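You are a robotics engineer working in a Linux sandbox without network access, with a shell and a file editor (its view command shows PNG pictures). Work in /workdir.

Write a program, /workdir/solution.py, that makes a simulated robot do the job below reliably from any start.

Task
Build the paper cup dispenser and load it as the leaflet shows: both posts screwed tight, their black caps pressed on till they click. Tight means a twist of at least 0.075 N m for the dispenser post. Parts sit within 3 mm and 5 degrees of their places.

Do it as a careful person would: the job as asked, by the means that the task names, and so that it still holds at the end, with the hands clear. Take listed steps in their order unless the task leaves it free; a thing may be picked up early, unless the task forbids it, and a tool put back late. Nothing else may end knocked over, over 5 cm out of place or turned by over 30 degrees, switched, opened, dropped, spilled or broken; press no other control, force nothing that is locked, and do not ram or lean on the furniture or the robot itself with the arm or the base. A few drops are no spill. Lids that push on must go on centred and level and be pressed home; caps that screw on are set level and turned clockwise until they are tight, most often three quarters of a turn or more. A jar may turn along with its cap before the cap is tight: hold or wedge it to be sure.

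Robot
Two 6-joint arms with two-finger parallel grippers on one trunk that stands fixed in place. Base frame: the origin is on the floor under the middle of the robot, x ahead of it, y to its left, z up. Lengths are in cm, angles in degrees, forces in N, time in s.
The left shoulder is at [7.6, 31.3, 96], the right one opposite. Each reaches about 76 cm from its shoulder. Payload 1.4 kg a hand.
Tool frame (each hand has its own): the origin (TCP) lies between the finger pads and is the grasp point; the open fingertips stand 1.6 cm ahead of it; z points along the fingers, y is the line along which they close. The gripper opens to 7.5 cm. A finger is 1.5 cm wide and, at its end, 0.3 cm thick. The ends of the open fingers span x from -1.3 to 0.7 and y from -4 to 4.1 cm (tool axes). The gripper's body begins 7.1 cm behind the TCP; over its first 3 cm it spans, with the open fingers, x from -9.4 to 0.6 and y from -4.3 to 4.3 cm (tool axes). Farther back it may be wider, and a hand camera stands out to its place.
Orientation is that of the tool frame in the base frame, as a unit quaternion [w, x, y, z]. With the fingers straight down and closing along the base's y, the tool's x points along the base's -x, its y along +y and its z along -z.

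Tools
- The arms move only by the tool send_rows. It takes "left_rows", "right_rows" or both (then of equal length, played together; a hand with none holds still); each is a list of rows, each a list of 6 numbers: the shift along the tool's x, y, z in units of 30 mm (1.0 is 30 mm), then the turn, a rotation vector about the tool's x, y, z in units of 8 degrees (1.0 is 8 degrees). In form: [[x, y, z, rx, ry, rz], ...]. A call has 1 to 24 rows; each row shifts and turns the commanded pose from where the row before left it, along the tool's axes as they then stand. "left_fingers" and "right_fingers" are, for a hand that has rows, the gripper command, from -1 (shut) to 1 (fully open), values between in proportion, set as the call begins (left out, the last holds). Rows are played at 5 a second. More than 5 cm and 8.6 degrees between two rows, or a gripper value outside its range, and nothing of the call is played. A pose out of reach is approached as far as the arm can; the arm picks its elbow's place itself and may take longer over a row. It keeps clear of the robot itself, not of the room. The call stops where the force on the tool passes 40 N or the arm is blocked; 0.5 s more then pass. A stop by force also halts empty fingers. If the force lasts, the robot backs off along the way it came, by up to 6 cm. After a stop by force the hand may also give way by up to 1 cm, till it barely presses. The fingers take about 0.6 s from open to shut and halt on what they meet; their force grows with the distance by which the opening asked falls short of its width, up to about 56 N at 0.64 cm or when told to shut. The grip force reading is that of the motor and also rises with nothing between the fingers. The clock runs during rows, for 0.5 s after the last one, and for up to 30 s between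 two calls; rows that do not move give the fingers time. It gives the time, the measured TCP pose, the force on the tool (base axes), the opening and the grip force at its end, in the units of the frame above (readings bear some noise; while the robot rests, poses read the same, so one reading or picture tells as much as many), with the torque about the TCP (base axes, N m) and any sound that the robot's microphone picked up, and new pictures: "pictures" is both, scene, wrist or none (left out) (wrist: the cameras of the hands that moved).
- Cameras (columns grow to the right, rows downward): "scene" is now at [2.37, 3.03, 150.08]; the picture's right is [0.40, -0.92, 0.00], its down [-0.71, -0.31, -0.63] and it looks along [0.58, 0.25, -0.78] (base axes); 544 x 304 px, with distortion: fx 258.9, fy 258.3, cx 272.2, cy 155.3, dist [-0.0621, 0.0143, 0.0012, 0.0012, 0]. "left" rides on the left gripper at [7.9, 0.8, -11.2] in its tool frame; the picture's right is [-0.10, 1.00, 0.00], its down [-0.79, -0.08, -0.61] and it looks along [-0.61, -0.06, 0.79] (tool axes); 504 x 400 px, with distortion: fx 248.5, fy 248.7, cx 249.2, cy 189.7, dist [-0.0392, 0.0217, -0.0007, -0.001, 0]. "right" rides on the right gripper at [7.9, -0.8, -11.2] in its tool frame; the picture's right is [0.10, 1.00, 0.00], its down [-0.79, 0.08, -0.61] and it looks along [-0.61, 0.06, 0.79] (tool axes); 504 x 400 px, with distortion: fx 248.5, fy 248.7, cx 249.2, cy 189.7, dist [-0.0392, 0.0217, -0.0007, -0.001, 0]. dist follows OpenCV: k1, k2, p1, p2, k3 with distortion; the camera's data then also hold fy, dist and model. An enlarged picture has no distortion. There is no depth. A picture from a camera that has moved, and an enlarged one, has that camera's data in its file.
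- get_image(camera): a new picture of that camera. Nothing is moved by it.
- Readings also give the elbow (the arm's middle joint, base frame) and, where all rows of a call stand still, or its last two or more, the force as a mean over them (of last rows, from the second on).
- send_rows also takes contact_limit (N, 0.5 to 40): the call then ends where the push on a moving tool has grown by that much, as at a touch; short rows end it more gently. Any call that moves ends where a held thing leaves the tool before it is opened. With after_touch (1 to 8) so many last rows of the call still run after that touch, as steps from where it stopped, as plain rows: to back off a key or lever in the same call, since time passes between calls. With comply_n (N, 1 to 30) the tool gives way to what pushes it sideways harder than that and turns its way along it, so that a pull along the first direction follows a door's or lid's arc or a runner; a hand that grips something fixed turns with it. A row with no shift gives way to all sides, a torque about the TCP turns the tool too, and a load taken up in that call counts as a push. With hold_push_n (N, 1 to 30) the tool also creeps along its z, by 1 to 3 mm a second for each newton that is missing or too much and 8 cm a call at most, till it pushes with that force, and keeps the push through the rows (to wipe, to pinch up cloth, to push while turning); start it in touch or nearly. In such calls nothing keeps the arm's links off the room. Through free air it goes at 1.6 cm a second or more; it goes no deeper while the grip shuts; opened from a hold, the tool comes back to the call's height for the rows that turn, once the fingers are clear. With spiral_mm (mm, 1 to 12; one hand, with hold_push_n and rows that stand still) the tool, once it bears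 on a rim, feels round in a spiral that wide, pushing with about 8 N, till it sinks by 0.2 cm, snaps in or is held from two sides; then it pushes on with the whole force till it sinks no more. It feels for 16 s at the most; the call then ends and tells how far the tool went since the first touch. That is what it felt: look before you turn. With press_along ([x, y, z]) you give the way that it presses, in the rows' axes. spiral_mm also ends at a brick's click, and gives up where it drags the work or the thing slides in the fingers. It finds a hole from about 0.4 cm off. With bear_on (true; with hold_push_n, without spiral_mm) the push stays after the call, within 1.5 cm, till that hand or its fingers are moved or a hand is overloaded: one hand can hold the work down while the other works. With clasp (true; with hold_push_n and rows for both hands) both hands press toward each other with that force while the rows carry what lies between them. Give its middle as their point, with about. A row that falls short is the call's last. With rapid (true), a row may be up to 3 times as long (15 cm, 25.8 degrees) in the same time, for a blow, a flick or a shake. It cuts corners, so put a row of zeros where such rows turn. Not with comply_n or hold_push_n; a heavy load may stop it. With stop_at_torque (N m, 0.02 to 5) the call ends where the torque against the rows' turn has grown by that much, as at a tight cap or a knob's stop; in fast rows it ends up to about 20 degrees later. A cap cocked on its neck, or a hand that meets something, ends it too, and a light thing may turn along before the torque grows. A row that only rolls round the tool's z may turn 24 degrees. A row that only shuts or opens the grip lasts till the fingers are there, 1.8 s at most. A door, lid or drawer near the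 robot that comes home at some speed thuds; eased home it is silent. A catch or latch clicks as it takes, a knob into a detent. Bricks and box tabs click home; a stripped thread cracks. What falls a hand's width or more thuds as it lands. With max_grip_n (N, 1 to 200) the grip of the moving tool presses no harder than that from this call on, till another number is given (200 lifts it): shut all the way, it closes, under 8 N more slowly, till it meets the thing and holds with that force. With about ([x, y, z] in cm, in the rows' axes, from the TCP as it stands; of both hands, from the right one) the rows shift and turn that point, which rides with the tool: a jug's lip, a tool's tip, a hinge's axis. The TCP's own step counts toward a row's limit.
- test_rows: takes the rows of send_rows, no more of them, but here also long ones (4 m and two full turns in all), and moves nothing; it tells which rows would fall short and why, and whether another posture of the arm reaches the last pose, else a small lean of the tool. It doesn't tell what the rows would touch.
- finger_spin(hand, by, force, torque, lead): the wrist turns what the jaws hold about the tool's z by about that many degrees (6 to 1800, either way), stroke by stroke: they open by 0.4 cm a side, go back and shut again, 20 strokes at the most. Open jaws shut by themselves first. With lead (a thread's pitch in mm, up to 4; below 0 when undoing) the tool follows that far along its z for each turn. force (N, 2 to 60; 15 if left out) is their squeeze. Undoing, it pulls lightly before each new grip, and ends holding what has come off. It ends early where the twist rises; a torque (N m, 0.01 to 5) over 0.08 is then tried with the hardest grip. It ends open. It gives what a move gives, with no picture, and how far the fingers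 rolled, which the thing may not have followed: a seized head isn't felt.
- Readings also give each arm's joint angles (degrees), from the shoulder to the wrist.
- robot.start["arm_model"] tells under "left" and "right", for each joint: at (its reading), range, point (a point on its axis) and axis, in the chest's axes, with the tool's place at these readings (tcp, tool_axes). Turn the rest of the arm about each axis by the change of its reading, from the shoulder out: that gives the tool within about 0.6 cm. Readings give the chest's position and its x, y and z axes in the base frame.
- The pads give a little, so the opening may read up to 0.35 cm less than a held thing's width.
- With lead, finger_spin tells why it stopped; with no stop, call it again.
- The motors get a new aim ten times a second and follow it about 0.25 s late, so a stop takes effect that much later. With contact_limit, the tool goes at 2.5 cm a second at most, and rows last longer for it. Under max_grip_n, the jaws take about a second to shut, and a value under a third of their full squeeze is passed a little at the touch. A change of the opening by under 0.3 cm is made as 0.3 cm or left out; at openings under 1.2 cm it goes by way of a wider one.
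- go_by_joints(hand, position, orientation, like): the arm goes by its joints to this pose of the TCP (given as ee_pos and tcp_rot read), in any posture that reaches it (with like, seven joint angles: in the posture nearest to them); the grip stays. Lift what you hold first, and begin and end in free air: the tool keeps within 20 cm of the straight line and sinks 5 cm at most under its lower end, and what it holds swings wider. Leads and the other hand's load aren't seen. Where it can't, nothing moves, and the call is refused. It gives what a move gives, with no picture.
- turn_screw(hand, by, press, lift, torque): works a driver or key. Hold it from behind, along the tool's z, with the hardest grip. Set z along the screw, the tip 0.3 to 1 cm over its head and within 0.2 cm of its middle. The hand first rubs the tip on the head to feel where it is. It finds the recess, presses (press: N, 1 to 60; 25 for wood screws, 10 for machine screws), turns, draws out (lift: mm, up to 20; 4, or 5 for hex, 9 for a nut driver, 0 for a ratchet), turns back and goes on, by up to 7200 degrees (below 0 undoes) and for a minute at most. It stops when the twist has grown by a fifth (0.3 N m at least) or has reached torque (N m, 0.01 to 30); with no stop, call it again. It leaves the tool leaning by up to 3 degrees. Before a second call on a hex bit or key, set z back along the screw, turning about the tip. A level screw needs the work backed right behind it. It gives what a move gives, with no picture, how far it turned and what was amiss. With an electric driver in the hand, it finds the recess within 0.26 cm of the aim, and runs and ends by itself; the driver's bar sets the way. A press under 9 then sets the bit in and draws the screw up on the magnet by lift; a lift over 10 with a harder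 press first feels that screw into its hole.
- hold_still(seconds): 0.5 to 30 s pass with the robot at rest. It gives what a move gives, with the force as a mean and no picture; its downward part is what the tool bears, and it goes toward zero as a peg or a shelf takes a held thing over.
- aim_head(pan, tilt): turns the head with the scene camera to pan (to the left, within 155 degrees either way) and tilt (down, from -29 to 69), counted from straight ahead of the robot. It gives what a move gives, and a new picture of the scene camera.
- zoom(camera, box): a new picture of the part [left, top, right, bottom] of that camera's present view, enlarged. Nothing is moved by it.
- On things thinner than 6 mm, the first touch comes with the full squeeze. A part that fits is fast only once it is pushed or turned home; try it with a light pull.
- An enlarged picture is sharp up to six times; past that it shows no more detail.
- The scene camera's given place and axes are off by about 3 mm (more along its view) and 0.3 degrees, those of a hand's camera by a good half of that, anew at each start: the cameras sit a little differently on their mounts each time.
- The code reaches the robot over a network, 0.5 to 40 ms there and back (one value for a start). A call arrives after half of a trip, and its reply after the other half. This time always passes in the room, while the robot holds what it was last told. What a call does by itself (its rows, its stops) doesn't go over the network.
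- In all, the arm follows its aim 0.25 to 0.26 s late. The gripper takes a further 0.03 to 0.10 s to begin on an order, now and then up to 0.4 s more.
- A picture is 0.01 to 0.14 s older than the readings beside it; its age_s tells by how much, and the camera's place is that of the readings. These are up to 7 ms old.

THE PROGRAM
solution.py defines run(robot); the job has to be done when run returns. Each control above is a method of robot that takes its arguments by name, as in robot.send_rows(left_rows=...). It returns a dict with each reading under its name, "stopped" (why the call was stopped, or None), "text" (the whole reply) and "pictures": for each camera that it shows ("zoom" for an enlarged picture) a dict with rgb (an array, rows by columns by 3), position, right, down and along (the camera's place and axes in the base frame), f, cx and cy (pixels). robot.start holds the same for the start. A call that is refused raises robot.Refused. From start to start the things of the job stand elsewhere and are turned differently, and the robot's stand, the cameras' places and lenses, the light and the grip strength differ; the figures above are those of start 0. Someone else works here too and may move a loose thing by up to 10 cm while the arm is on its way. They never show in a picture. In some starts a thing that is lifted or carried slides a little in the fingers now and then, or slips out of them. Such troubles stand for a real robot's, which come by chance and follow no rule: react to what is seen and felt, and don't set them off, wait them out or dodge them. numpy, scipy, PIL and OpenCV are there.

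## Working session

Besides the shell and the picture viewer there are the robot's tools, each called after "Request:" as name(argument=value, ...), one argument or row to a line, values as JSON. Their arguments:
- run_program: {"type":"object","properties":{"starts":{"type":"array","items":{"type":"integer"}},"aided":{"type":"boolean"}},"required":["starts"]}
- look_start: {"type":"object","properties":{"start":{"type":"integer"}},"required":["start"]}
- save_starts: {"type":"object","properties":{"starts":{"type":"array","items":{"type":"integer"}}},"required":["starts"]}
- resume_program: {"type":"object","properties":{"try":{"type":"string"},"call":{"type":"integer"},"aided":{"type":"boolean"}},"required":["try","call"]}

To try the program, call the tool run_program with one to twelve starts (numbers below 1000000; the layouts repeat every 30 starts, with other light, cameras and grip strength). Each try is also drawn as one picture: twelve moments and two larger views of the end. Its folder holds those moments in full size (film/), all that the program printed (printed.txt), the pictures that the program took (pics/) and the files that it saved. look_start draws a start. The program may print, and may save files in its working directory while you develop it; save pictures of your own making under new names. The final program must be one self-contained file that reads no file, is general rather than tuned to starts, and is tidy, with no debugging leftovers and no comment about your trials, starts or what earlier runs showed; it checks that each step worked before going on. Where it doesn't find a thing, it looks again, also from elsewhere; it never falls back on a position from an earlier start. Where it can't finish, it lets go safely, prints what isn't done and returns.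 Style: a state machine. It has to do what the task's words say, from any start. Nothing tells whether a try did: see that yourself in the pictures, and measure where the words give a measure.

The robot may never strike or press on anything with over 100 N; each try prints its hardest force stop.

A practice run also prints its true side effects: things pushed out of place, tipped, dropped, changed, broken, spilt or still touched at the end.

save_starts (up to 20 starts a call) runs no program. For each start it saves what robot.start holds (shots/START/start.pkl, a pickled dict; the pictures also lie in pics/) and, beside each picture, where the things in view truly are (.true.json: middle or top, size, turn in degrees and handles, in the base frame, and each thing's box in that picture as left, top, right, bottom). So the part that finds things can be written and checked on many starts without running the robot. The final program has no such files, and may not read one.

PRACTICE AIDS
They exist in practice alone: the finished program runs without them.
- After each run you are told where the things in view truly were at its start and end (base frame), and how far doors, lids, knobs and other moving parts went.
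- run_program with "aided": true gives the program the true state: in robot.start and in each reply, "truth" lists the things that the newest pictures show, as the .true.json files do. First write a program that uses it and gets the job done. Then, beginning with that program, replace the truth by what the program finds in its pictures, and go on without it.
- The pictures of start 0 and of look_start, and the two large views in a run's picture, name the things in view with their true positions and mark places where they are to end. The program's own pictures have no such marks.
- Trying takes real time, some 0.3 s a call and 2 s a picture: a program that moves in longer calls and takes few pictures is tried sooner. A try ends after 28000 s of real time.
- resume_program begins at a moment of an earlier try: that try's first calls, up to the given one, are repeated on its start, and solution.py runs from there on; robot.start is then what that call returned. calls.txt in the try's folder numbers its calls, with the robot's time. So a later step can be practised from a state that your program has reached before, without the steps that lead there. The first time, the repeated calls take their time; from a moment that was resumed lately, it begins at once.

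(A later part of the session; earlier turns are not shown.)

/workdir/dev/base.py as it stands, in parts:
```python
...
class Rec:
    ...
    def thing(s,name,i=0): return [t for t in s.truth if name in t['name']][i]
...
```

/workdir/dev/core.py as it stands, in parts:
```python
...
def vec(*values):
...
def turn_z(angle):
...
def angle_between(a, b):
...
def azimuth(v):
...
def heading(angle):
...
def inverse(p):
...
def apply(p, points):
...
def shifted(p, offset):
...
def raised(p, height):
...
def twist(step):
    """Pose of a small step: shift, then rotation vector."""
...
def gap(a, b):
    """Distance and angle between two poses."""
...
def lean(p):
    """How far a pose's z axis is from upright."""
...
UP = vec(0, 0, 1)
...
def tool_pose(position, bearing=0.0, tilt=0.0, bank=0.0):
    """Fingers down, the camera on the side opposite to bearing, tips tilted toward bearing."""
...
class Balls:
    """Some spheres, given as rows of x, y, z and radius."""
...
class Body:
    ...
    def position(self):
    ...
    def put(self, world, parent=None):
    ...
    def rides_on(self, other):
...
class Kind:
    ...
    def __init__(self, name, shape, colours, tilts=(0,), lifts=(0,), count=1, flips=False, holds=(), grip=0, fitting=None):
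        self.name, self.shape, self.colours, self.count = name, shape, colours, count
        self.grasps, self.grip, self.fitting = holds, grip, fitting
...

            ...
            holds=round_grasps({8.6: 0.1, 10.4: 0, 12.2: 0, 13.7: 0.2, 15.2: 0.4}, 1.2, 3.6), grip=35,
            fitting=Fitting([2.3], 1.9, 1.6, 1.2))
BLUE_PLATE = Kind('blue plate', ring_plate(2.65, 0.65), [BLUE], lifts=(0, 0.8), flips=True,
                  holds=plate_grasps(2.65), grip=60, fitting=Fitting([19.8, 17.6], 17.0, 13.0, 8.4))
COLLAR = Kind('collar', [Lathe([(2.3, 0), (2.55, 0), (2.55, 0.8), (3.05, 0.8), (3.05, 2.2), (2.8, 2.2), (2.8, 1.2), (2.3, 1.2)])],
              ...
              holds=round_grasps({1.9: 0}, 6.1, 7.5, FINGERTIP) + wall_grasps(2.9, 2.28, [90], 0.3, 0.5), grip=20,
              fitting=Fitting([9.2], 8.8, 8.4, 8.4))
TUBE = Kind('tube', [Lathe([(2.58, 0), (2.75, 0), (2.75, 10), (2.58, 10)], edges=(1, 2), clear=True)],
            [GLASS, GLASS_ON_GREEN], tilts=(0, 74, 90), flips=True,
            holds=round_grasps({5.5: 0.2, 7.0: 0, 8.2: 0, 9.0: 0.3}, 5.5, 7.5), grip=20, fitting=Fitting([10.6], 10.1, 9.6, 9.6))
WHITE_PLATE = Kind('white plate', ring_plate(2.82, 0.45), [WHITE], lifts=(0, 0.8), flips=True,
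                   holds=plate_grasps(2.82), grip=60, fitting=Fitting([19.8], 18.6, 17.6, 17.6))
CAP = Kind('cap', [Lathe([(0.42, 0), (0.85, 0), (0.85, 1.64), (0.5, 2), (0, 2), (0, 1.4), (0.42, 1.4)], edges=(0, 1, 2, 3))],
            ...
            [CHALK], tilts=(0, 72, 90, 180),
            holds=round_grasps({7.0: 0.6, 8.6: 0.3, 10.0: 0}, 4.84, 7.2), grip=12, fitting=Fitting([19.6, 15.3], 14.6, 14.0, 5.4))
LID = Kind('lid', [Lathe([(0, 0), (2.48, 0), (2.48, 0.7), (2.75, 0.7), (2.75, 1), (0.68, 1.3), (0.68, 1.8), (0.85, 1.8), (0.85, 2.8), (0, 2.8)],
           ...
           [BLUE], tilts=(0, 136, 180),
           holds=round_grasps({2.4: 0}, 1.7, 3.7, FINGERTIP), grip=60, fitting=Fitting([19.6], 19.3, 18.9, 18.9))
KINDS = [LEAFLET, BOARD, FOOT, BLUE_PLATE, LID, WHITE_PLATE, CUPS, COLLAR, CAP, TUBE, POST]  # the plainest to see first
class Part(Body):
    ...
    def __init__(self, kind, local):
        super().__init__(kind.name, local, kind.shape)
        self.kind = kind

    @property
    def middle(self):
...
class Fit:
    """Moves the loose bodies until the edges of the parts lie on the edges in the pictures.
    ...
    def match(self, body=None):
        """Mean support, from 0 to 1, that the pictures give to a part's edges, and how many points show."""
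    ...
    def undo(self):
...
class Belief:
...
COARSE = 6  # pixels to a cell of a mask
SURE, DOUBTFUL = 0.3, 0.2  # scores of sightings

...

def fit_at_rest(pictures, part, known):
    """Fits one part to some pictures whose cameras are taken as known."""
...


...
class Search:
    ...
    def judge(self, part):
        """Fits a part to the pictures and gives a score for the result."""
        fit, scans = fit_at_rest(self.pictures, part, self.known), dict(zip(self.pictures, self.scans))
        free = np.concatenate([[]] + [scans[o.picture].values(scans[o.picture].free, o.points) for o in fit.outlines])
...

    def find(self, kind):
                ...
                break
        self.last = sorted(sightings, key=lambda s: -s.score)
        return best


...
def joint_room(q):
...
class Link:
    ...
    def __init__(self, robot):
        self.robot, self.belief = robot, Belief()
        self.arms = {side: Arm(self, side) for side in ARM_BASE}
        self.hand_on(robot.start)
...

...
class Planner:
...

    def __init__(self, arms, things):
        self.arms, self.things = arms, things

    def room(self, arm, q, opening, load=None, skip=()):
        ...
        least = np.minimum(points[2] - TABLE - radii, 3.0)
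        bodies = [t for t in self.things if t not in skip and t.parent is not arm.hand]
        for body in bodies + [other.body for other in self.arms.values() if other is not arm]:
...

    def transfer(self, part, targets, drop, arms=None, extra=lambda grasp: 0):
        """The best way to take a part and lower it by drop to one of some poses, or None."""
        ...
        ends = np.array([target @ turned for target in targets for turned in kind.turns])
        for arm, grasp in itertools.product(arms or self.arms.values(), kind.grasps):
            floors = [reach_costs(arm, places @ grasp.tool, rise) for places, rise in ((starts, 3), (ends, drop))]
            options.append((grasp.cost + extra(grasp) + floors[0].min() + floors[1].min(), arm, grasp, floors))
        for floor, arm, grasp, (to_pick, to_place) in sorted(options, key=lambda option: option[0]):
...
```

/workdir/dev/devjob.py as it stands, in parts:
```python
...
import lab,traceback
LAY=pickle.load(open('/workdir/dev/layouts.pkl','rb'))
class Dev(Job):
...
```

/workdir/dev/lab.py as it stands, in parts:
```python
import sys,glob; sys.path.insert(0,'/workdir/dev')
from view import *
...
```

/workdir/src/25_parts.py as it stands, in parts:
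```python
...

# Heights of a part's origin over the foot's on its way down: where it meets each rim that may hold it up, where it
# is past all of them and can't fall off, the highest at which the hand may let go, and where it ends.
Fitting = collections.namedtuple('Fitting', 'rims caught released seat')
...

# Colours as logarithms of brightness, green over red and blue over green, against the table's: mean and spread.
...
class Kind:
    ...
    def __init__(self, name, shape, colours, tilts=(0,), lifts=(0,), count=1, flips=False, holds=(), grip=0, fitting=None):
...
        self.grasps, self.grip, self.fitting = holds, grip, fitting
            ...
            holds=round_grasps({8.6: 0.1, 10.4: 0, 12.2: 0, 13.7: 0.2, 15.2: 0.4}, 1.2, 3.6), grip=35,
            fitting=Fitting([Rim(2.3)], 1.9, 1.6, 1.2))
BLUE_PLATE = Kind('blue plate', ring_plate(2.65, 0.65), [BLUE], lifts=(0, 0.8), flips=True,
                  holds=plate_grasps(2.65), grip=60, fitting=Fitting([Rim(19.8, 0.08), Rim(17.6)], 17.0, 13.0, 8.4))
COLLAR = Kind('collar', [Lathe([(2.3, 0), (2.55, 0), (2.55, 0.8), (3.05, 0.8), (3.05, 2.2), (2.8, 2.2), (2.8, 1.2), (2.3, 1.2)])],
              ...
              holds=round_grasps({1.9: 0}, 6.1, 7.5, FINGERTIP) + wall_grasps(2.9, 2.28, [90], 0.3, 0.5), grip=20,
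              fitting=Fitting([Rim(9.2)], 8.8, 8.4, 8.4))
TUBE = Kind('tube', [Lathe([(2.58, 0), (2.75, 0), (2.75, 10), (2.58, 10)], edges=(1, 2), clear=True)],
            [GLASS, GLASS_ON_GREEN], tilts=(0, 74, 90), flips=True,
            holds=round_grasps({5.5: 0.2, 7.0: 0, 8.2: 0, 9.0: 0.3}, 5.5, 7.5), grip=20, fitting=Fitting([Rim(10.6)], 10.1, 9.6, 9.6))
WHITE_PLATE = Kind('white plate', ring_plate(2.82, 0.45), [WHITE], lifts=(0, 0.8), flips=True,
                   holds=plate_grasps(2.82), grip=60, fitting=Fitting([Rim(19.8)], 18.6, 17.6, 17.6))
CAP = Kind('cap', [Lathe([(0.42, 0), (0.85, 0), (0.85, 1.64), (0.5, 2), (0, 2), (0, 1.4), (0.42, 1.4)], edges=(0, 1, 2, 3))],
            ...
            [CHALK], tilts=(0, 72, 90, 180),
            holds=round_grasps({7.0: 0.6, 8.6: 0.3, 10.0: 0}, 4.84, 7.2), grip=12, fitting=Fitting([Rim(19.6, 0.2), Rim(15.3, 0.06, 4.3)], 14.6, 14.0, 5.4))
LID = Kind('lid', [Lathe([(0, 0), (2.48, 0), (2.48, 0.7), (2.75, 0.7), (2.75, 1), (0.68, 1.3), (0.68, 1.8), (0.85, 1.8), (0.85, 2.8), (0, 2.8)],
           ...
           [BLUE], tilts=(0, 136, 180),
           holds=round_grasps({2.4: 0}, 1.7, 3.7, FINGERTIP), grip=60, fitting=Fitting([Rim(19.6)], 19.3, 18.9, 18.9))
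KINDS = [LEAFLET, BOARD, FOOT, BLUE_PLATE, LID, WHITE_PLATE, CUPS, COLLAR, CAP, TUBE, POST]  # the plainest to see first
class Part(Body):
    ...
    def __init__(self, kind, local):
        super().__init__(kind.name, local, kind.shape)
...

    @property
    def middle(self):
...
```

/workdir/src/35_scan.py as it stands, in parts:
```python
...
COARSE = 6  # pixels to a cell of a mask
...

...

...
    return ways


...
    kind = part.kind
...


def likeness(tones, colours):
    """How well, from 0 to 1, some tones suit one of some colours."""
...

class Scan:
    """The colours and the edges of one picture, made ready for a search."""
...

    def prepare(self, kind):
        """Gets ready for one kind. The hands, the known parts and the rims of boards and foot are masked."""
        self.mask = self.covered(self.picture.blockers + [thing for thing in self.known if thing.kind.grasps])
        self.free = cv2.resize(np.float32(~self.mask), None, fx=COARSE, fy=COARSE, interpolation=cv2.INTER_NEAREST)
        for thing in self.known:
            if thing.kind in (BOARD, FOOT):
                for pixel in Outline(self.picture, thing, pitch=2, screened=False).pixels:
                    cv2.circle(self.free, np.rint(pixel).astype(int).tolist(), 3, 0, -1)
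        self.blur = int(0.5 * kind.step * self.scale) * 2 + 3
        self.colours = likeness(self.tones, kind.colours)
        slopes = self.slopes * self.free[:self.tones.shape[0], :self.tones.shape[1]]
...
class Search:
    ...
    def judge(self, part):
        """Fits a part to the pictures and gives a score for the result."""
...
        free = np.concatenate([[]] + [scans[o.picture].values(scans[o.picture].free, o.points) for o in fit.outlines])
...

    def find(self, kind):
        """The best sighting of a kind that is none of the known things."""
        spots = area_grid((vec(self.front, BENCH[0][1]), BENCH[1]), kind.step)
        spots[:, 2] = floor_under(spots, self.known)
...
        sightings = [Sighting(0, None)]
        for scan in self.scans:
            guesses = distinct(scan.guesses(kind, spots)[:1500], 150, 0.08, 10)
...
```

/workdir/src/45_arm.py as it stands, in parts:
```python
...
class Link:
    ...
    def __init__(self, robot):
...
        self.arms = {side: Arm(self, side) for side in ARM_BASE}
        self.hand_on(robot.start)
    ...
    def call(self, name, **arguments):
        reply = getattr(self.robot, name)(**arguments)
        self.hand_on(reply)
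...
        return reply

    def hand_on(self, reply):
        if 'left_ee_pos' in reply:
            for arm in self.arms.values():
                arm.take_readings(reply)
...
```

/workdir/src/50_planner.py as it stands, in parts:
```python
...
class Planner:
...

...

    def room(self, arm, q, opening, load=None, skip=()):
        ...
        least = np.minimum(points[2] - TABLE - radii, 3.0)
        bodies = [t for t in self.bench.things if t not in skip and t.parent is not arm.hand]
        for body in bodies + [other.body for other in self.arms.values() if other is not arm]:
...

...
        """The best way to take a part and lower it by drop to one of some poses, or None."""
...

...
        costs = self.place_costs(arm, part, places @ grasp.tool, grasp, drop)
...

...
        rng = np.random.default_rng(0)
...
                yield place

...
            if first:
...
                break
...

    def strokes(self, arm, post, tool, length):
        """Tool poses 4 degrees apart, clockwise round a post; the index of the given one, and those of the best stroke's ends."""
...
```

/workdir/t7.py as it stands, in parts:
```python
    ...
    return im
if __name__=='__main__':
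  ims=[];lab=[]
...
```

```bash
cd /workdir && python - <<'E'
import re
s=open('src/25_parts.py').read()
s=s.replace('''# Heights of a part's origin over the foot's on its way down: where it meets each rim that may hold it up, where it
# is past all of them and can't fall off, the highest at which the hand may let go, and where it ends.
Fitting = collections.namedtuple('Fitting', 'rims caught released seat')
''','''# Heights of a part's origin over the foot's on its way down: where it meets each rim that may hold it up, where it
# is past all of them and can't fall off, the highest at which the hand may let go, and where it ends.
Fitting = collections.namedtuple('Fitting', 'rims caught released seat')
Rim = collections.namedtuple('Rim', 'height slack level', defaults=(0.04, 0))  # the level of the part that meets it
''')
s=s.replace("Fitting([2.3],","Fitting([Rim(2.3)],").replace("Fitting([19.8, 17.6],","Fitting([Rim(19.8, 0.08), Rim(17.6)],").replace("Fitting([9.2],","Fitting([Rim(9.2)],").replace("Fitting([10.6],","Fitting([Rim(10.6)],").replace("Fitting([19.8],","Fitting([Rim(19.8)],").replace("Fitting([19.6, 15.3],","Fitting([Rim(19.6, 0.2), Rim(15.3, 0.06, 4.3)],").replace("Fitting([19.6],","Fitting([Rim(19.6)],")
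s=s.replace('''        self.kind = kind

''','''        self.kind, self.located, self.score = kind, False, 0

''')
open('src/25_parts.py','w').write(s)

s=open('src/35_scan.py').read()
s=s.replace("SURE, DOUBTFUL = 0.3, 0.2  # scores of sightings","SURE, DOUBTFUL = 0.3, 0.16  # scores of sightings")
a=s.index("def rest_spread"); b=s.index("def likeness")
s=s[:a]+'''def spread_of(part, axes, point, spreads):
    """A square root of the covariance of a part's pose, from spreads along some axes and about them through a point."""
    shifts = np.vstack([part.pose[:3, :3].T @ axes, np.zeros((3, 3))])
    ways = np.c_[shifts, screws(part.pose, np.tile(point, (3, 1)), axes.T)] * spreads
    ways[5] *= not part.kind.round
    return ways


def rest_spread(part, shift=None):
    """The spread of a thing that has just been sighted at rest."""
    kind = part.kind
    shift, lift = shift or 0.2 + kind.size / 70, 0.3 if kind.grasps else 0.02
    tilt = 6 if kind.round else 2 if kind.grasps or kind is LEAFLET else 0.1
    return spread_of(part, np.eye(3), part.middle, (shift, shift, lift, tilt, tilt, 3 + 30 / kind.size))


'''+s[b:]
a=s.index("def fit_at_rest"); b=s.index("class Scan")
s=s[:a]+s[b:]
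s=s.replace("fit, scans = fit_at_rest(self.pictures, part, self.known), dict(zip(self.pictures, self.scans))","fit, scans = Fit(self.pictures, [part], [part], rest_spread(part), self.known), dict(zip(self.pictures, self.scans))")
s=s.replace('''    def find(self, kind):
        """The best sighting of a kind that is none of the known things."""
        spots = area_grid((vec(self.front, BENCH[0][1]), BENCH[1]), kind.step)
        spots[:, 2] = floor_under(spots, self.known)
        for scan in self.scans:
            scan.prepare(kind)
''','''    def prepare(self, kind):
        for scan in self.scans:
            scan.prepare(kind)

    def find(self, kind):
        """The best sighting of a kind that is none of the known things."""
        spots = area_grid((vec(self.front, BENCH[0][1]), BENCH[1]), kind.step)
        spots[:, 2] = floor_under(spots, self.known)
        self.prepare(kind)
''').replace("        self.last = sorted(sightings, key=lambda s: -s.score)\n","")
open('src/35_scan.py','w').write(s)

s=open('src/45_arm.py').read()
s=s.replace("        self.robot, self.belief = robot, Belief()\n","        self.robot, self.belief, self.sounds = robot, Belief(), ''\n")
s=s.replace("        self.hand_on(reply)\n        return reply","        self.hand_on(reply)\n        self.sounds += str(reply.get('heard', ''))\n        return reply")
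open('src/45_arm.py','w').write(s)
E
cat > src/60_bench.py <<'E'
# ---------------------------------------------------------------- keeping track of the things

CAMERAS = ('scene', 'left', 'right')
OVERVIEW = np.array([(x, y, z) for x, z, half in ((22, 73, 54), (80, 73, 56), (66, 93, 50)) for y in (-half, 0, half)], float)
SEEN = 0.26  # the support that a thing's edges have at least if it is there


class Setback(Exception):
    """Something didn't work out, and things have to be found anew."""


class Bench:
    """Knows where the things are, and keeps that knowledge up to date by looking."""

    def __init__(self, link):
        self.link, self.belief = link, link.belief
        self.parts = [Part(kind, pose(rotation=turn_z(90))) for kind in KINDS for _ in range(kind.count)]
        self.foot, self.front = self.of(FOOT)[0], None

    def of(self, kind):
        return [part for part in self.parts if part.kind is kind]

    @property
    def things(self):
        """The things whose places are known."""
        return [part for part in self.parts if part.located and (part.parent is not self.foot or self.foot.located)]

    @property
    def missing(self):
        return [part for part in self.parts if not part.located and part.kind not in (LEAFLET, BOARD)]

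    def besides(self, part):
        return [thing for thing in self.things if not thing.rides_on(part)]

    def place(self, part, where, parent, root):
        """Takes a part to be at a pose, with a spread given as the square root of a covariance."""
        part.put(where, parent)
        part.located, part.score = True, 0
        self.belief.reset(part, root @ root.T)

    def pictures(self, *views):
        return [self.link.picture(*view) for view in views]

    def panorama(self, camera):
        return self.link.panorama(camera, OVERVIEW, 3 if camera == 'scene' else 2)

    def correct(self, pictures, expected=()):
        """Corrects all poses by some pictures, unless a thing that they should show isn't there."""
        fit = self.belief.fit(pictures, self.things)
        for part in expected:
            support, count = fit.match(part)
            if count > 15 and support < 0.8 * SEEN:
                fit.undo()
                raise Setback('the %s is not where it was' % part.name)
        self.belief.accept(fit)
        return fit

    def best_of(self, pictures, part, starts, spread):
        """Fits a part from several poses, of which the first is the likeliest, and leaves it at the best."""
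        results = []
        for start in starts:
            part.put(start, part.parent)
            support, count = Fit(pictures, [part], [part], spread(part), self.things).match()
            results.append((support * count / (count + 5) * (0.9 if results else 1), part.local))
        score, part.local = max(results, key=lambda result: result[0])
        return score

    # ------------------------------------------------------------ things on the table

    def survey(self):
        """Looks with all cameras for the things whose places aren't known."""
        wholes, panoramas = self.pictures(*[(camera,) for camera in CAMERAS]), [self.panorama(camera) for camera in CAMERAS]
        self.complete(wholes[:1], [LEAFLET])
        search = self.complete(panoramas[:1], [BOARD, FOOT])
        if self.things:
            self.front = self.front or search.scans[0].front_edge(min(thing.corners()[:, 0].min() for thing in self.things) - 1)
            for pictures in (wholes[:1], wholes[1:2], wholes[2:], panoramas):
                self.correct(pictures)
            self.complete(panoramas, KINDS[2:])

    def complete(self, pictures, kinds):
        known = self.things
        search = Search(pictures, known, self.front or BENCH[0][0])
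        for part in self.parts:
            if part.kind in kinds and not part.located:
                sighting = search.find(part.kind)
                if sighting.score > (SURE if part.kind in (LEAFLET, BOARD) else DOUBTFUL):
                    twins = [sighting.part.pose @ turned for turned in part.kind.turns]
                    part.put(min(twins, key=lambda twin: gap(twin, part.pose)[1]) if part is self.foot else twins[0])
                    self.place(part, part.pose, None, rest_spread(part, 0.6))
                    known[:] = self.things
                    self.belief.accept(self.belief.fit(pictures, [part], known))
        return search

    def check(self):
        """Forgets the places of the things that the scene camera no longer sees there."""
        search = Search([self.panorama('scene')], self.things)
        for part in self.things:
            if part.parent is None and part.kind is not LEAFLET:
                search.known[:] = self.besides(part)
                search.prepare(part.kind)
                twin = Part(part.kind, part.pose)
                score = search.judge(twin)
                hidden = search.scans[0].colour(part)[1] < 0.5
                if not hidden and (score < 0.5 * part.score or score < 0.1 or norm(twin.middle - part.middle) > 0.8):
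                    part.located = False
                part.score = score * (not hidden)

    def examine(self, part):
        """Makes sure, in enlarged pictures, that a part is there and which way round it lies."""
        kind, starts = part.kind, [part.pose]
        pictures = self.pictures(*[(camera, part.corners()) for camera in CAMERAS])
        if kind.round and len(kind.sides) == 1:
            starts.append(part.pose @ kind.flip)
        if kind is CAP:
            turned = [pose(rotation=turn_z(yaw)) @ rest for rest in kind.rests for yaw in kind.yaws(rest, 1.2)]
            starts += [shifted(start, part.middle - apply(start, (0, 0, kind.height / 2))) for start in turned]
        part.located = self.best_of(pictures, part, starts, rest_spread) > SEEN
        if part.located:
            self.place(part, part.pose, None, rest_spread(part))
            self.correct(pictures)

    # ------------------------------------------------------------ things in the hand and on the foot

    def expect_slip(self, part, size=1.0):
        root = size * slip_spread(part)
        self.belief.loosen(part, root @ root.T)

    def find_in_hand(self, arm):
        """Finds how the part sits in the fingers, even after a slide, and tells whether it could."""
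        part, tool = arm.held, arm.pose @ pose(FINGERTIP / 2)
        pictures = self.pictures((arm.side, part.corners()))
        steps = [np.zeros(6)] + [sign * step for sign in (-1, 1) for step in np.diag((0.8, 0, 0.8, 0, 12, 0))[[0, 2, 4]]]
        starts = [tool @ twist(step) @ inverse(tool) @ part.pose for step in steps + [2.2 * step for step in steps[1:]]]
        if not part.kind.round:
            pivot = pose(tool[:3, 3], part.pose[:3, :3])
            starts += [pivot @ pose(rotation=turn_z(yaw)) @ inverse(pivot) @ part.pose for yaw in (-24, -12, 12, 24)]
        before = part.local
        found = self.best_of(pictures, part, starts, lambda held: 2 * slip_spread(held)) > 0.7 * SEEN
        if not found:
            part.local = before
        self.place(part, part.pose, arm.hand, slip_spread(part))
        self.correct(pictures)
        return found

    def find_on_foot(self, part, place, cameras):
        """Looks for a part at its place on the foot and on the way down there, and tells whether it is there."""
        fitting = part.kind.fitting
        heights = [0] + [0.4 * step for step in range(1, 3)] + list(np.arange(1.4, fitting.rims[0].height - fitting.seat + 0.8, 0.8))
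        starts = [self.foot.pose @ raised(place, height) for height in heights]
        part.put(starts[0], self.foot)
        part.located = False
        pictures = self.pictures(*[(camera, part.corners((-1, heights[-1] + part.kind.height))) for camera in cameras])
        self.correct(pictures)
        part.located = self.best_of(pictures, part, starts, seat_spread) > 0.8 * SEEN
        if part.located:
            self.place(part, part.pose, self.foot, seat_spread(part))
            self.correct(pictures)
        return part.located


def slip_spread(part):
    tool = part.parent.pose
    return spread_of(part, tool[:3, :3], apply(tool, FINGERTIP / 2), (0.15, 0.07, 0.15, 1.5, 2.2, 1.5))


def seat_spread(part):
    return spread_of(part, np.eye(3), part.position, (0.1, 0.1, 0.2, 2.5, 2.5, 1))
E
python - <<'E'
s=open('/workdir/src/50_planner.py').read()
s=s.replace('''    def __init__(self, arms, things):
        self.arms, self.things = arms, things
''','''    def __init__(self, arms, bench):
        self.arms, self.bench = arms, bench
''').replace("for t in self.things if","for t in self.bench.things if")
s=s.replace("def transfer(self, part, targets, drop, arms=None, extra=lambda grasp: 0):","def transfer(self, part, targets, drop):").replace("arms or self.arms.values()","self.arms.values()").replace(" + extra(grasp)","")
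s=s.replace('''    def strokes(self''','''    def delivery(self, arm, width, targets, drop):
        """The best way to lower the part that an arm holds by drop to one of some poses, or None."""
        part = arm.held
        grasp = Grasp(inverse(part.local), width, None, 0)
        places = np.array([target @ turned for target in targets for turned in part.kind.turns])
        costs = self.place_costs(arm, part, places @ grasp.tool, grasp, drop)
        return Transfer(costs.min(), arm, grasp, None, places[costs.argmin()]) if np.isfinite(costs.min()) else None

    def stopovers(self, part):
        """Poses at which a part can rest clear of all else, the handiest first."""
        kind, bench, out = part.kind, self.bench, []
        spots = area_grid((vec(bench.front + 5, -36), vec(62, 37)), 3)
        spots[:, 2] = floor_under(spots, bench.things)
        others = [thing for thing in bench.besides(part) if thing.kind is not BOARD and thing.parent in (None, bench.foot)]
        rng = np.random.default_rng(0)
        for tilt in (0, 90) if 90 in kind.tilts else (0,):
            for spot, yaw in itertools.product(spots, kind.yaws(kind.rest(tilt), kind.size * 0.8)):
                place = pose(spot, turn_z(yaw)) @ kind.rest(tilt)
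                out.append((norm((spot[:2] - (40, 0)) * (1, 0.5)) / 10 + tilt / 90 + rng.uniform(0, 2), place))
        for _, place in sorted(out, key=lambda option: option[0]):
            skin = apply(place, kind.skin)
            rim = np.vstack([skin + 1.2 * heading(angle) for angle in range(0, 360, 90)])
            level = np.ptp(floor_under(rim, bench.things)) == 0 and rim[:, 0].min() > bench.front + 1
            if level and all(thing.distance(skin).min() > 3 for thing in others) and norm(place[:2, 3] - part.position[:2]) > 1:
                yield place

    def relay(self, part, targets, drop, first_leg):
        """The best first leg of a way to one of some poses by way of the table, or None."""
        options, start, parent = [], part.pose, part.parent
        for place in itertools.islice(self.stopovers(part), 60):
            first = first_leg([raised(place, 0.05)], 2.5)
            if first:
                part.put(place)
                second = self.transfer(part, targets, drop)
                part.put(start, parent)
                options += [(first.cost + second.cost, first)] if second else []
            if len(options) == 4:
                break
        return min(options, key=lambda option: option[0])[1] if options else None

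    def strokes(self''')
open('/workdir/src/50_planner.py','w').write(s)
s=open('/workdir/src/25_parts.py').read()
s=s.replace("self.name, self.shape, self.colours, self.count = name, shape, colours, count","self.name, self.shape, self.colours, self.tilts, self.count = name, shape, colours, tilts, count")
open('/workdir/src/25_parts.py','w').write(s)
E
cat > src/70_job.py <<'E'
# ---------------------------------------------------------------- the job

Step = collections.namedtuple('Step', 'kind side text')
STEPS = [Step(POST, 1, 'left post screwed tight'), Step(POST, -1, 'right post screwed tight'),
         Step(BLUE_PLATE, 0, 'blue plate put on'), Step(COLLAR, 0, 'collar put in'), Step(TUBE, 0, 'tube put in'),
         Step(WHITE_PLATE, 0, 'white plate put on'), Step(CAP, 1, 'left cap pressed on'), Step(CAP, -1, 'right cap pressed on'),
         Step(CUPS, 0, 'cups loaded'), Step(LID, 0, 'lid pressed home')]
TIGHT = 0.11  # N m
STROKE = 120
THREAD = 1440  # degrees from the start of a post's thread to its end
HOVER = 1.8  # height over the first rim at which a part is brought in
PATIENCE = 8  # setbacks in one step

# Poses of the left hand, as place, bearing and tilt; the right one mirrors them.
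LOOKOUTS = [((28, 45, 101), -33, 36), ((26, 36, 103), -10, 8), ((36, 50, 103), -65, 25), ((36, 30, 106), 5, 30)]
CALIBRATION = [((32, 30, 96), 0, 10), ((34, 20, 92), -60, 20), ((40, 32, 95), 10, 30)]


def mirrored(arm, place, bearing, tilt):
    sign = np.sign(ARM_BASE[arm.side][1])
    return tool_pose(np.multiply(place, (1, sign, 1)), bearing * sign, tilt)


class Job:
    """The state machine. Each state is a method that returns the next one."""

    def __init__(self, robot):
        self.link = Link(robot)
        self.bench = Bench(self.link)
        self.arms, self.belief, self.foot = self.link.arms, self.link.belief, self.bench.foot
        self.planner = Planner(self.arms, self.bench)
        self.fitted = []
        self.part = self.plan = self.rim = self.cameras = None
        self.setbacks = self.misses = self.turned = 0

    # ------------------------------------------------------------ helpers

    @property
    def step(self):
        return STEPS[len(self.fitted)]

    @property
    def fitting(self):
        return self.step.kind.fitting

    @property
    def arm(self):
        return self.plan.arm

    @property
    def helper(self):
        return next(arm for arm in self.arms.values() if arm is not self.arm)

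    def look(self, *views, expected=()):
        """Takes pictures, each given as a camera and the points to enlarge, and corrects all poses by them."""
        return self.bench.correct(self.bench.pictures(*views), expected)

    def travel(self, arm, goal):
        route = self.planner.route(arm, goal, arm.opening, arm.load)
        if route is None:
            raise Setback('no free way for the %s arm' % arm.side)
        ensure(arm.follow(*route))

    def park(self, arm, lookout=LOOKOUTS[0]):
        goal = mirrored(arm, *lookout)
        if gap(arm.pose, goal)[0] > 3:
            self.travel(arm, goal)
        if arm.held is None and arm.opening < FULL_OPENING - 0.3:
            arm.open(FULL_OPENING)

    def seat(self, height):
        """The pose in the foot's frame of the present part when it is over its place, at some height."""
        place = pose() if self.plan is None else inverse(self.foot.pose) @ self.plan.place
        return pose((self.step.side * POST_SPAN, 0, height), turn_z(self.yaw))

    def over(self, height):
        """The pose of the hand at which the part in it is over its place, at some height."""
        return self.foot.pose @ self.seat(height) @ inverse(self.part.local)

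    def offset(self):
        """Where the part is: sideways from its place, and up from the foot."""
        return apply(inverse(self.foot.pose), self.part.position) - self.seat(0)[:3, 3]

    def holds(self):
        return -0.6 < self.arm.opening - self.plan.grasp.width < 0.4 and self.arm.opening > 0.08

    def check_hold(self):
        if not self.holds():
            raise Setback('the %s is not in the fingers' % self.part.name)

    def adopt(self, plan):
        self.plan, self.yaw = plan, azimuth((inverse(self.foot.pose) @ plan.place)[:3, 0])

    def goal(self):
        """The poses at which the hand may let go of the present part, and how far it has to come down to them."""
        place = self.foot.pose @ pose((self.step.side * POST_SPAN, 0, self.fitting.released))
        return [place], self.fitting.rims[0].height + HOVER - self.fitting.released

    # ------------------------------------------------------------ states: finding and planning

    def start(self):
        for arm in self.arms.values():
            arm.line(mirrored(arm, *LOOKOUTS[0]), step=4.5)
        self.search()
        return self.calibrate

    def search(self):
        """Looks for what is missing, from one pair of lookouts after another."""
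        for lookout in LOOKOUTS:
            if self.bench.missing:
                for arm in self.arms.values():
                    self.park(arm, lookout)
                self.bench.survey()
        for arm in self.arms.values():
            self.park(arm)

    def calibrate(self):
        for arm in self.arms.values():
            for lookout in CALIBRATION:
                route = self.planner.route(arm, mirrored(arm, *lookout), arm.opening)
                if route and route[1].min() > 1.5:
                    ensure(arm.follow(*route))
                    self.look((arm.side,))
            self.park(arm)
        return self.review

    def review(self):
        """Clears the view and makes sure that all things are where they are thought to be."""
        for arm in self.arms.values():
            self.park(arm)
        if len(self.fitted) == len(STEPS):
            return None
        self.bench.check()
        if not all(part.located for part in self.bench.parts if part.kind is not LEAFLET):
            self.bench.survey()
        self.search()
        if not self.foot.located:
            raise Setback('the foot is not to be seen')
        return self.redirect if self.part and self.arm.held else self.choose

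    def choose(self):
        """Finds the part for the present step and a way to take it to its place, if need be by way of the table."""
        parts = [part for part in self.bench.of(self.step.kind) if part.located and part not in self.fitted]
        parts = [part for part in parts if part.parent is self.foot] or parts
        for part in parts:
            if part.parent is None:
                self.bench.examine(part)
        parts = sorted((part for part in parts if part.located), key=lambda part: -self.step.side * part.position[1])
        for direct, part in itertools.product((True, False), parts):
            first_leg = functools.partial(self.planner.transfer, part)
            plan = first_leg(*self.goal()) if direct else self.planner.relay(part, *self.goal(), first_leg)
            if plan:
                self.part, self.direct = part, direct
                self.adopt(plan)
                return self.pick
        raise Setback('no way to take the %s to its place' % self.step.kind.name if parts else 'the %s is not to be seen' % self.step.kind.name)

    def redirect(self):
        """Plans anew for the part in hand, as it now sits in the fingers."""
        first_leg = functools.partial(self.planner.delivery, self.arm, self.plan.grasp.width)
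        plan = first_leg(*self.goal())
        self.direct = plan is not None
        plan = plan or self.planner.relay(self.part, *self.goal(), first_leg)
        if plan is None:
            raise Setback('no way to put the %s down' % self.part.name)
        self.adopt(plan)
        return self.carry if self.direct else self.set_down

    # ------------------------------------------------------------ states: taking and carrying

    def pick(self):
        arm, part, grasp = self.arm, self.part, self.plan.grasp

        def tool(back):
            return part.pose @ self.plan.pick @ grasp.tool @ pose((0, 0, -back))

        arm.open(grasp.opening)
        self.travel(arm, tool(4.5))
        self.belief.loosen(part, (0.1, 0.1, 0.1, 0.5, 0.5, 0))
        self.look((arm.side,), (arm.side, part.corners()), expected=[part])
        ensure(arm.line(tool(1.8), step=1.5))
        self.look((arm.side, part.corners()), expected=[part])
        ensure(arm.line(tool(0), step=1))
        arm.settle(tool(0), slack=vec(0.08, 0.08, 0.12, 1.2, 1.2, 1.2), tries=5)
        arm.grip(part.kind.grip)
        self.check_hold()
        self.on_foot = part.parent is self.foot
        part.put(part.pose @ self.plan.pick, arm.hand)
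        self.bench.place(part, part.pose, arm.hand, slip_spread(part))
        arm.held = part
        if self.on_foot and part.kind is POST and self.offset()[2] < self.fitting.caught and lean(part.pose) < 5:
            self.adopt(self.plan._replace(place=part.pose))
            return self.screw
        return self.lift

    def lift(self):
        rise = self.fitting.rims[0].height + HOVER - self.offset()[2] if self.on_foot else 3
        ensure(self.arm.line(raised(self.arm.pose, rise), step=1))
        self.check_hold()
        self.bench.find_in_hand(self.arm)
        self.turned = 0
        return self.redirect if self.direct else self.set_down

    def set_down(self):
        """Puts the part on the table, to take it another way."""
        arm, part, place = self.arm, self.part, self.plan.place
        self.travel(arm, raised(place, 2.5) @ inverse(part.local))
        self.check_hold()
        self.bench.find_in_hand(arm)
        self.look((arm.side,))
        ensure(arm.line(raised(place, 1) @ inverse(part.local), step=1))
        arm.settle(raised(place, 0.6) @ inverse(part.local), part.local[:3, 3], vec(0.3, 0.3, 0.3, 1.5, 1.5, 5), tries=3)
        arm.feed(raised(place, -0.3) @ inverse(part.local), part.local[:3, 3], push=0.5)
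        self.let_go()
        self.bench.place(part, part.pose, None, rest_spread(part))
        arm.line(arm.pose @ pose((0, 0, -4.5)), step=1.2)
        self.setbacks += 1
        return self.review

    def carry(self):
        arm, part, helper = self.arm, self.part, self.helper
        self.rim = self.fitting.rims[0]
        self.travel(arm, self.over(self.rim.height + HOVER))
        self.check_hold()
        before = part.local
        self.bench.find_in_hand(arm)
        self.look((arm.side,), ('scene', self.foot.corners((0, 20))), expected=[self.foot])
        if gap(before, part.local)[1] > 8 or gap(before, part.local)[0] > 1.2:
            return self.redirect
        self.cameras = [arm.side, 'scene']
        self.look_close()
        lookouts = self.planner.lookout(helper, self.zone(), part.position - arm.camera.position)
        route = lookouts and self.planner.route(helper, lookouts[0], FULL_OPENING)
        if route:
            ensure(helper.follow(*route))
            self.look((helper.side,))
            self.cameras = [arm.side, helper.side]
        return self.align

    # ------------------------------------------------------------ states: fitting

    def zone(self):
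        return self.part.corners((self.rim.level - 2.5, min(self.part.kind.height, self.rim.level + 3)))

    def look_close(self):
        self.check_hold()
        return self.look(*[(camera, self.zone()) for camera in self.cameras])

    @property
    def tip(self):
        """The point of the part, in the tool's axes, that meets the present rim."""
        return apply(self.part.local, (0, 0, self.rim.level))

    @property
    def slack(self):
        """How closely the part has to be placed and turned."""
        return vec(self.rim.slack, self.rim.slack, 0.25, 0.9, 0.9, 5.4 if self.part.kind.round else 9 * self.rim.slack)

    def lower(self, height, slack=None, wiggles=(0.8, 1.3, 1.8)):
        """Lowers the part to a height, wiggling it where it is held up, and tells whether it got there."""
        for force in wiggles:
            if self.arm.feed(self.over(height), self.tip, slack):
                return True
            self.arm.wiggle(self.tip, force, 0 if self.part.kind.round else 2 * force)
            self.check_hold()
        return self.arm.feed(self.over(height), self.tip, slack)

    def align(self):
        """Brings the part just over the present rim."""
        if self.rim is self.fitting.rims[0]:
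            ensure(self.arm.line(self.over(self.rim.height + 1), step=1))
        else:
            self.lower(self.rim.height + 0.8, 2.5 * self.slack, wiggles=())
        for _ in range(3):
            self.bench.expect_slip(self.part, 0.3)
            self.look_close()
            before = self.offset()
            self.arm.settle(self.over(self.rim.height + 0.35), self.tip, self.slack, tries=6)
            if norm(self.offset() - before) < 0.11 + self.rim.slack:
                break
        return self.insert

    def insert(self):
        """Takes the part past the present rim."""
        part, rims = self.part, self.fitting.rims
        past = self.fitting.caught if self.rim is rims[-1] else self.rim.height - 0.5
        if self.lower(max(self.rim.height - 0.6, past - 0.1), self.slack):
            self.lower(past - 0.1)
        self.bench.expect_slip(part)
        self.look_close()
        if self.offset()[2] < past + 0.1 and lean(part.pose) < 6 and norm(self.offset()[:2]) < 0.25 + 4 * self.rim.slack:
            self.misses = 0
            if self.rim is not rims[-1]:
                self.rim = rims[rims.index(self.rim) + 1]
                return self.align
            return self.screw if part.kind is POST else self.slide
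        self.misses += 1
        if self.misses % 4 == 0:
            raise Setback('the %s does not go in' % part.name)
        ensure(self.arm.line(raised(self.arm.pose, self.rim.height + 1.2 - self.offset()[2]), step=1))
        self.bench.find_in_hand(self.arm)
        return self.align

    def slide(self):
        """Takes the part as far down to its seat as the hand can go."""
        arm, part, fitting = self.arm, self.part, self.fitting
        heights = np.arange(self.offset()[2], fitting.seat - 0.3, -0.2)
        if len(heights):
            q = joints_for(arm.side, np.array([self.over(height) for height in heights]))
            free = (joint_room(q) > 3) & (self.planner.room(arm, q, release_opening(self.plan.grasp), skip=[part]) > 0.3)
            lowest = min(heights[max(np.argmin(np.r_[free, False]) - 1, 0)], fitting.released)
            self.lower(max(lowest, fitting.seat + 0.4))
            self.lower(lowest, wiggles=())
        return self.press if part.kind in (CAP, LID) else self.release

    def press(self):
        """Presses the lid home, or a cap until it clicks."""
        for force in (10, 15, 20, 24) if self.part.kind is CAP else (15,):
            if not self.clicked():
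                self.arm.press(self.tip, force)
        return self.release

    def clicked(self):
        return self.part.kind is CAP and ('snap' in self.link.sounds or 'click' in self.link.sounds)

    def screw(self):
        """Turns the post, stroke by stroke, until two strokes in a row end at the full twist."""
        arm, post = self.arm, self.part
        self.park(self.helper)
        tools, at, first, last = self.planner.strokes(arm, post, self.over(1.5), STROKE)
        self.mount(1.5)

        def sweep(start, end, rise, **options):
            picks = np.linspace(start, end, 2 + abs(start - end) // 2).round().astype(int)[1:]
            return arm.run([arm.hand.joints(raised(tools[k], rise)) for k in picks], **options)

        stops = 0
        for stroke in range(60):
            if stroke:
                sweep(at, first, 0.1, opening=2.8, wait=2)
                arm.settle(tools[first], slack=vec(0.25, 0.25, 0.6, 2, 2, 2), tries=2)
                at = first
            reply = sweep(at, last, -0.3, free=False, opening=0, wait=4, max_grip_n=post.kind.grip, stop_at_torque=TIGHT)
            self.check_hold()
            before, at = at, int(np.argmin([gap(tool, arm.pose)[1] for tool in tools]))
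            self.turned += gap(tools[before], tools[at])[1]
            stops = stops + 1 if 'torque' in (reply['stopped'] or '') else 0
            if stops >= (2 if self.turned > THREAD - 150 else 6):
                return self.release
            if self.turned > THREAD + 500:
                break
        self.turned = 0
        raise Setback('the post does not get tight')

    def mount(self, height):
        """Takes the part to be at its place on the foot, at some height."""
        spread = np.diag((0.04, 0.04, 0.04, 0.3, 0.3, 0 if self.part.kind.round else 0.4))
        self.bench.place(self.part, self.foot.pose @ self.seat(height), self.foot, spread)
        self.arm.held = None

    def let_go(self):
        self.arm.open(release_opening(self.plan.grasp))
        self.arm.held = None

    def release(self):
        self.let_go()
        self.mount(self.fitting.seat)
        self.arm.line(self.arm.pose @ pose((0, 0, -4.5)), step=1.2)
        return self.inspect

    def inspect(self):
        """Sees whether the part sits as it should."""
        part, seat = self.part, self.seat(self.fitting.seat)
        self.belief.loosen(self.foot, (0.05, 0.05, 0, 0, 0, 0.4))
        if not self.bench.find_on_foot(part, seat, CAMERAS):
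            raise Setback('the %s is not at its place' % part.name)
        distance = norm((self.offset() - seat[2, 3] * UP) * (1, 1, 0.8))
        tilt = angle_between(part.pose[:3, 2], self.foot.pose[:3, 2])
        if distance > 0.3 or tilt > 4 or (part.kind is CAP and not self.clicked()):
            raise Setback('the %s does not sit right' % part.name)
        self.mount(self.fitting.seat)
        self.fitted.append(part)
        self.part, self.link.sounds = None, ''
        self.setbacks = self.misses = self.turned = 0
        return self.review

    # ------------------------------------------------------------ states: setbacks

    def after(self, trouble):
        """The state that follows a setback."""
        print('Setback: %s.' % trouble)
        self.setbacks += 1
        return self.recover if self.setbacks <= PATIENCE else self.give_up if self.setbacks <= PATIENCE + 2 else None

    def recover(self):
        """Gets the hands out of the way, with the part if it is still held."""
        if self.part:
            arm, part = self.arm, self.part
            at_place = norm(self.offset()[:2]) < 2 and self.offset()[2] < self.fitting.rims[0].height + HOVER + 1
            if arm.held and self.holds():
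                if at_place:
                    arm.line(raised(arm.pose, self.fitting.rims[0].height + HOVER - self.offset()[2]), step=1)
                self.bench.find_in_hand(arm)
            else:
                dropped = arm.held is not None
                if dropped:
                    part.put(part.pose)
                    part.located, arm.held = False, None
                if arm.opening < release_opening(self.plan.grasp) - 0.3:
                    self.let_go()
                if part.parent is not None and not part.located:
                    part.put(part.pose)
                if dropped and at_place:
                    self.park(arm)
                    if not self.bench.find_on_foot(part, self.seat(self.fitting.seat), CAMERAS):
                        part.put(part.pose)
        return self.review

    def give_up(self):
        """Puts down what is held and draws the hands back."""
        if self.part and self.arm.held and self.holds():
            plans = (self.planner.delivery(self.arm, self.plan.grasp.width, [place], 2.5) for place in self.planner.stopovers(self.part))
            plan = next(filter(None, itertools.islice(plans, 200)), None)
            if plan:
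                self.plan = plan
                self.set_down()
        for arm in self.arms.values():
            self.park(arm)
        return None


def ensure(reply):
    if reply['stopped']:
        raise Setback('a move was ' + reply['stopped'].split(';')[0])


def run(robot):
    job = Job(robot)
    state = job.start
    while state:
        try:
            state = state()
        except (Setback, robot.Refused) as trouble:
            state = job.after(trouble)
    undone = [step.text for step in STEPS[len(job.fitted):]]
    print('Not done: %s.' % ', '.join(undone) if undone else 'The dispenser is built and loaded.')
E
python - <<'E'
s=open('/workdir/src/70_job.py').read()
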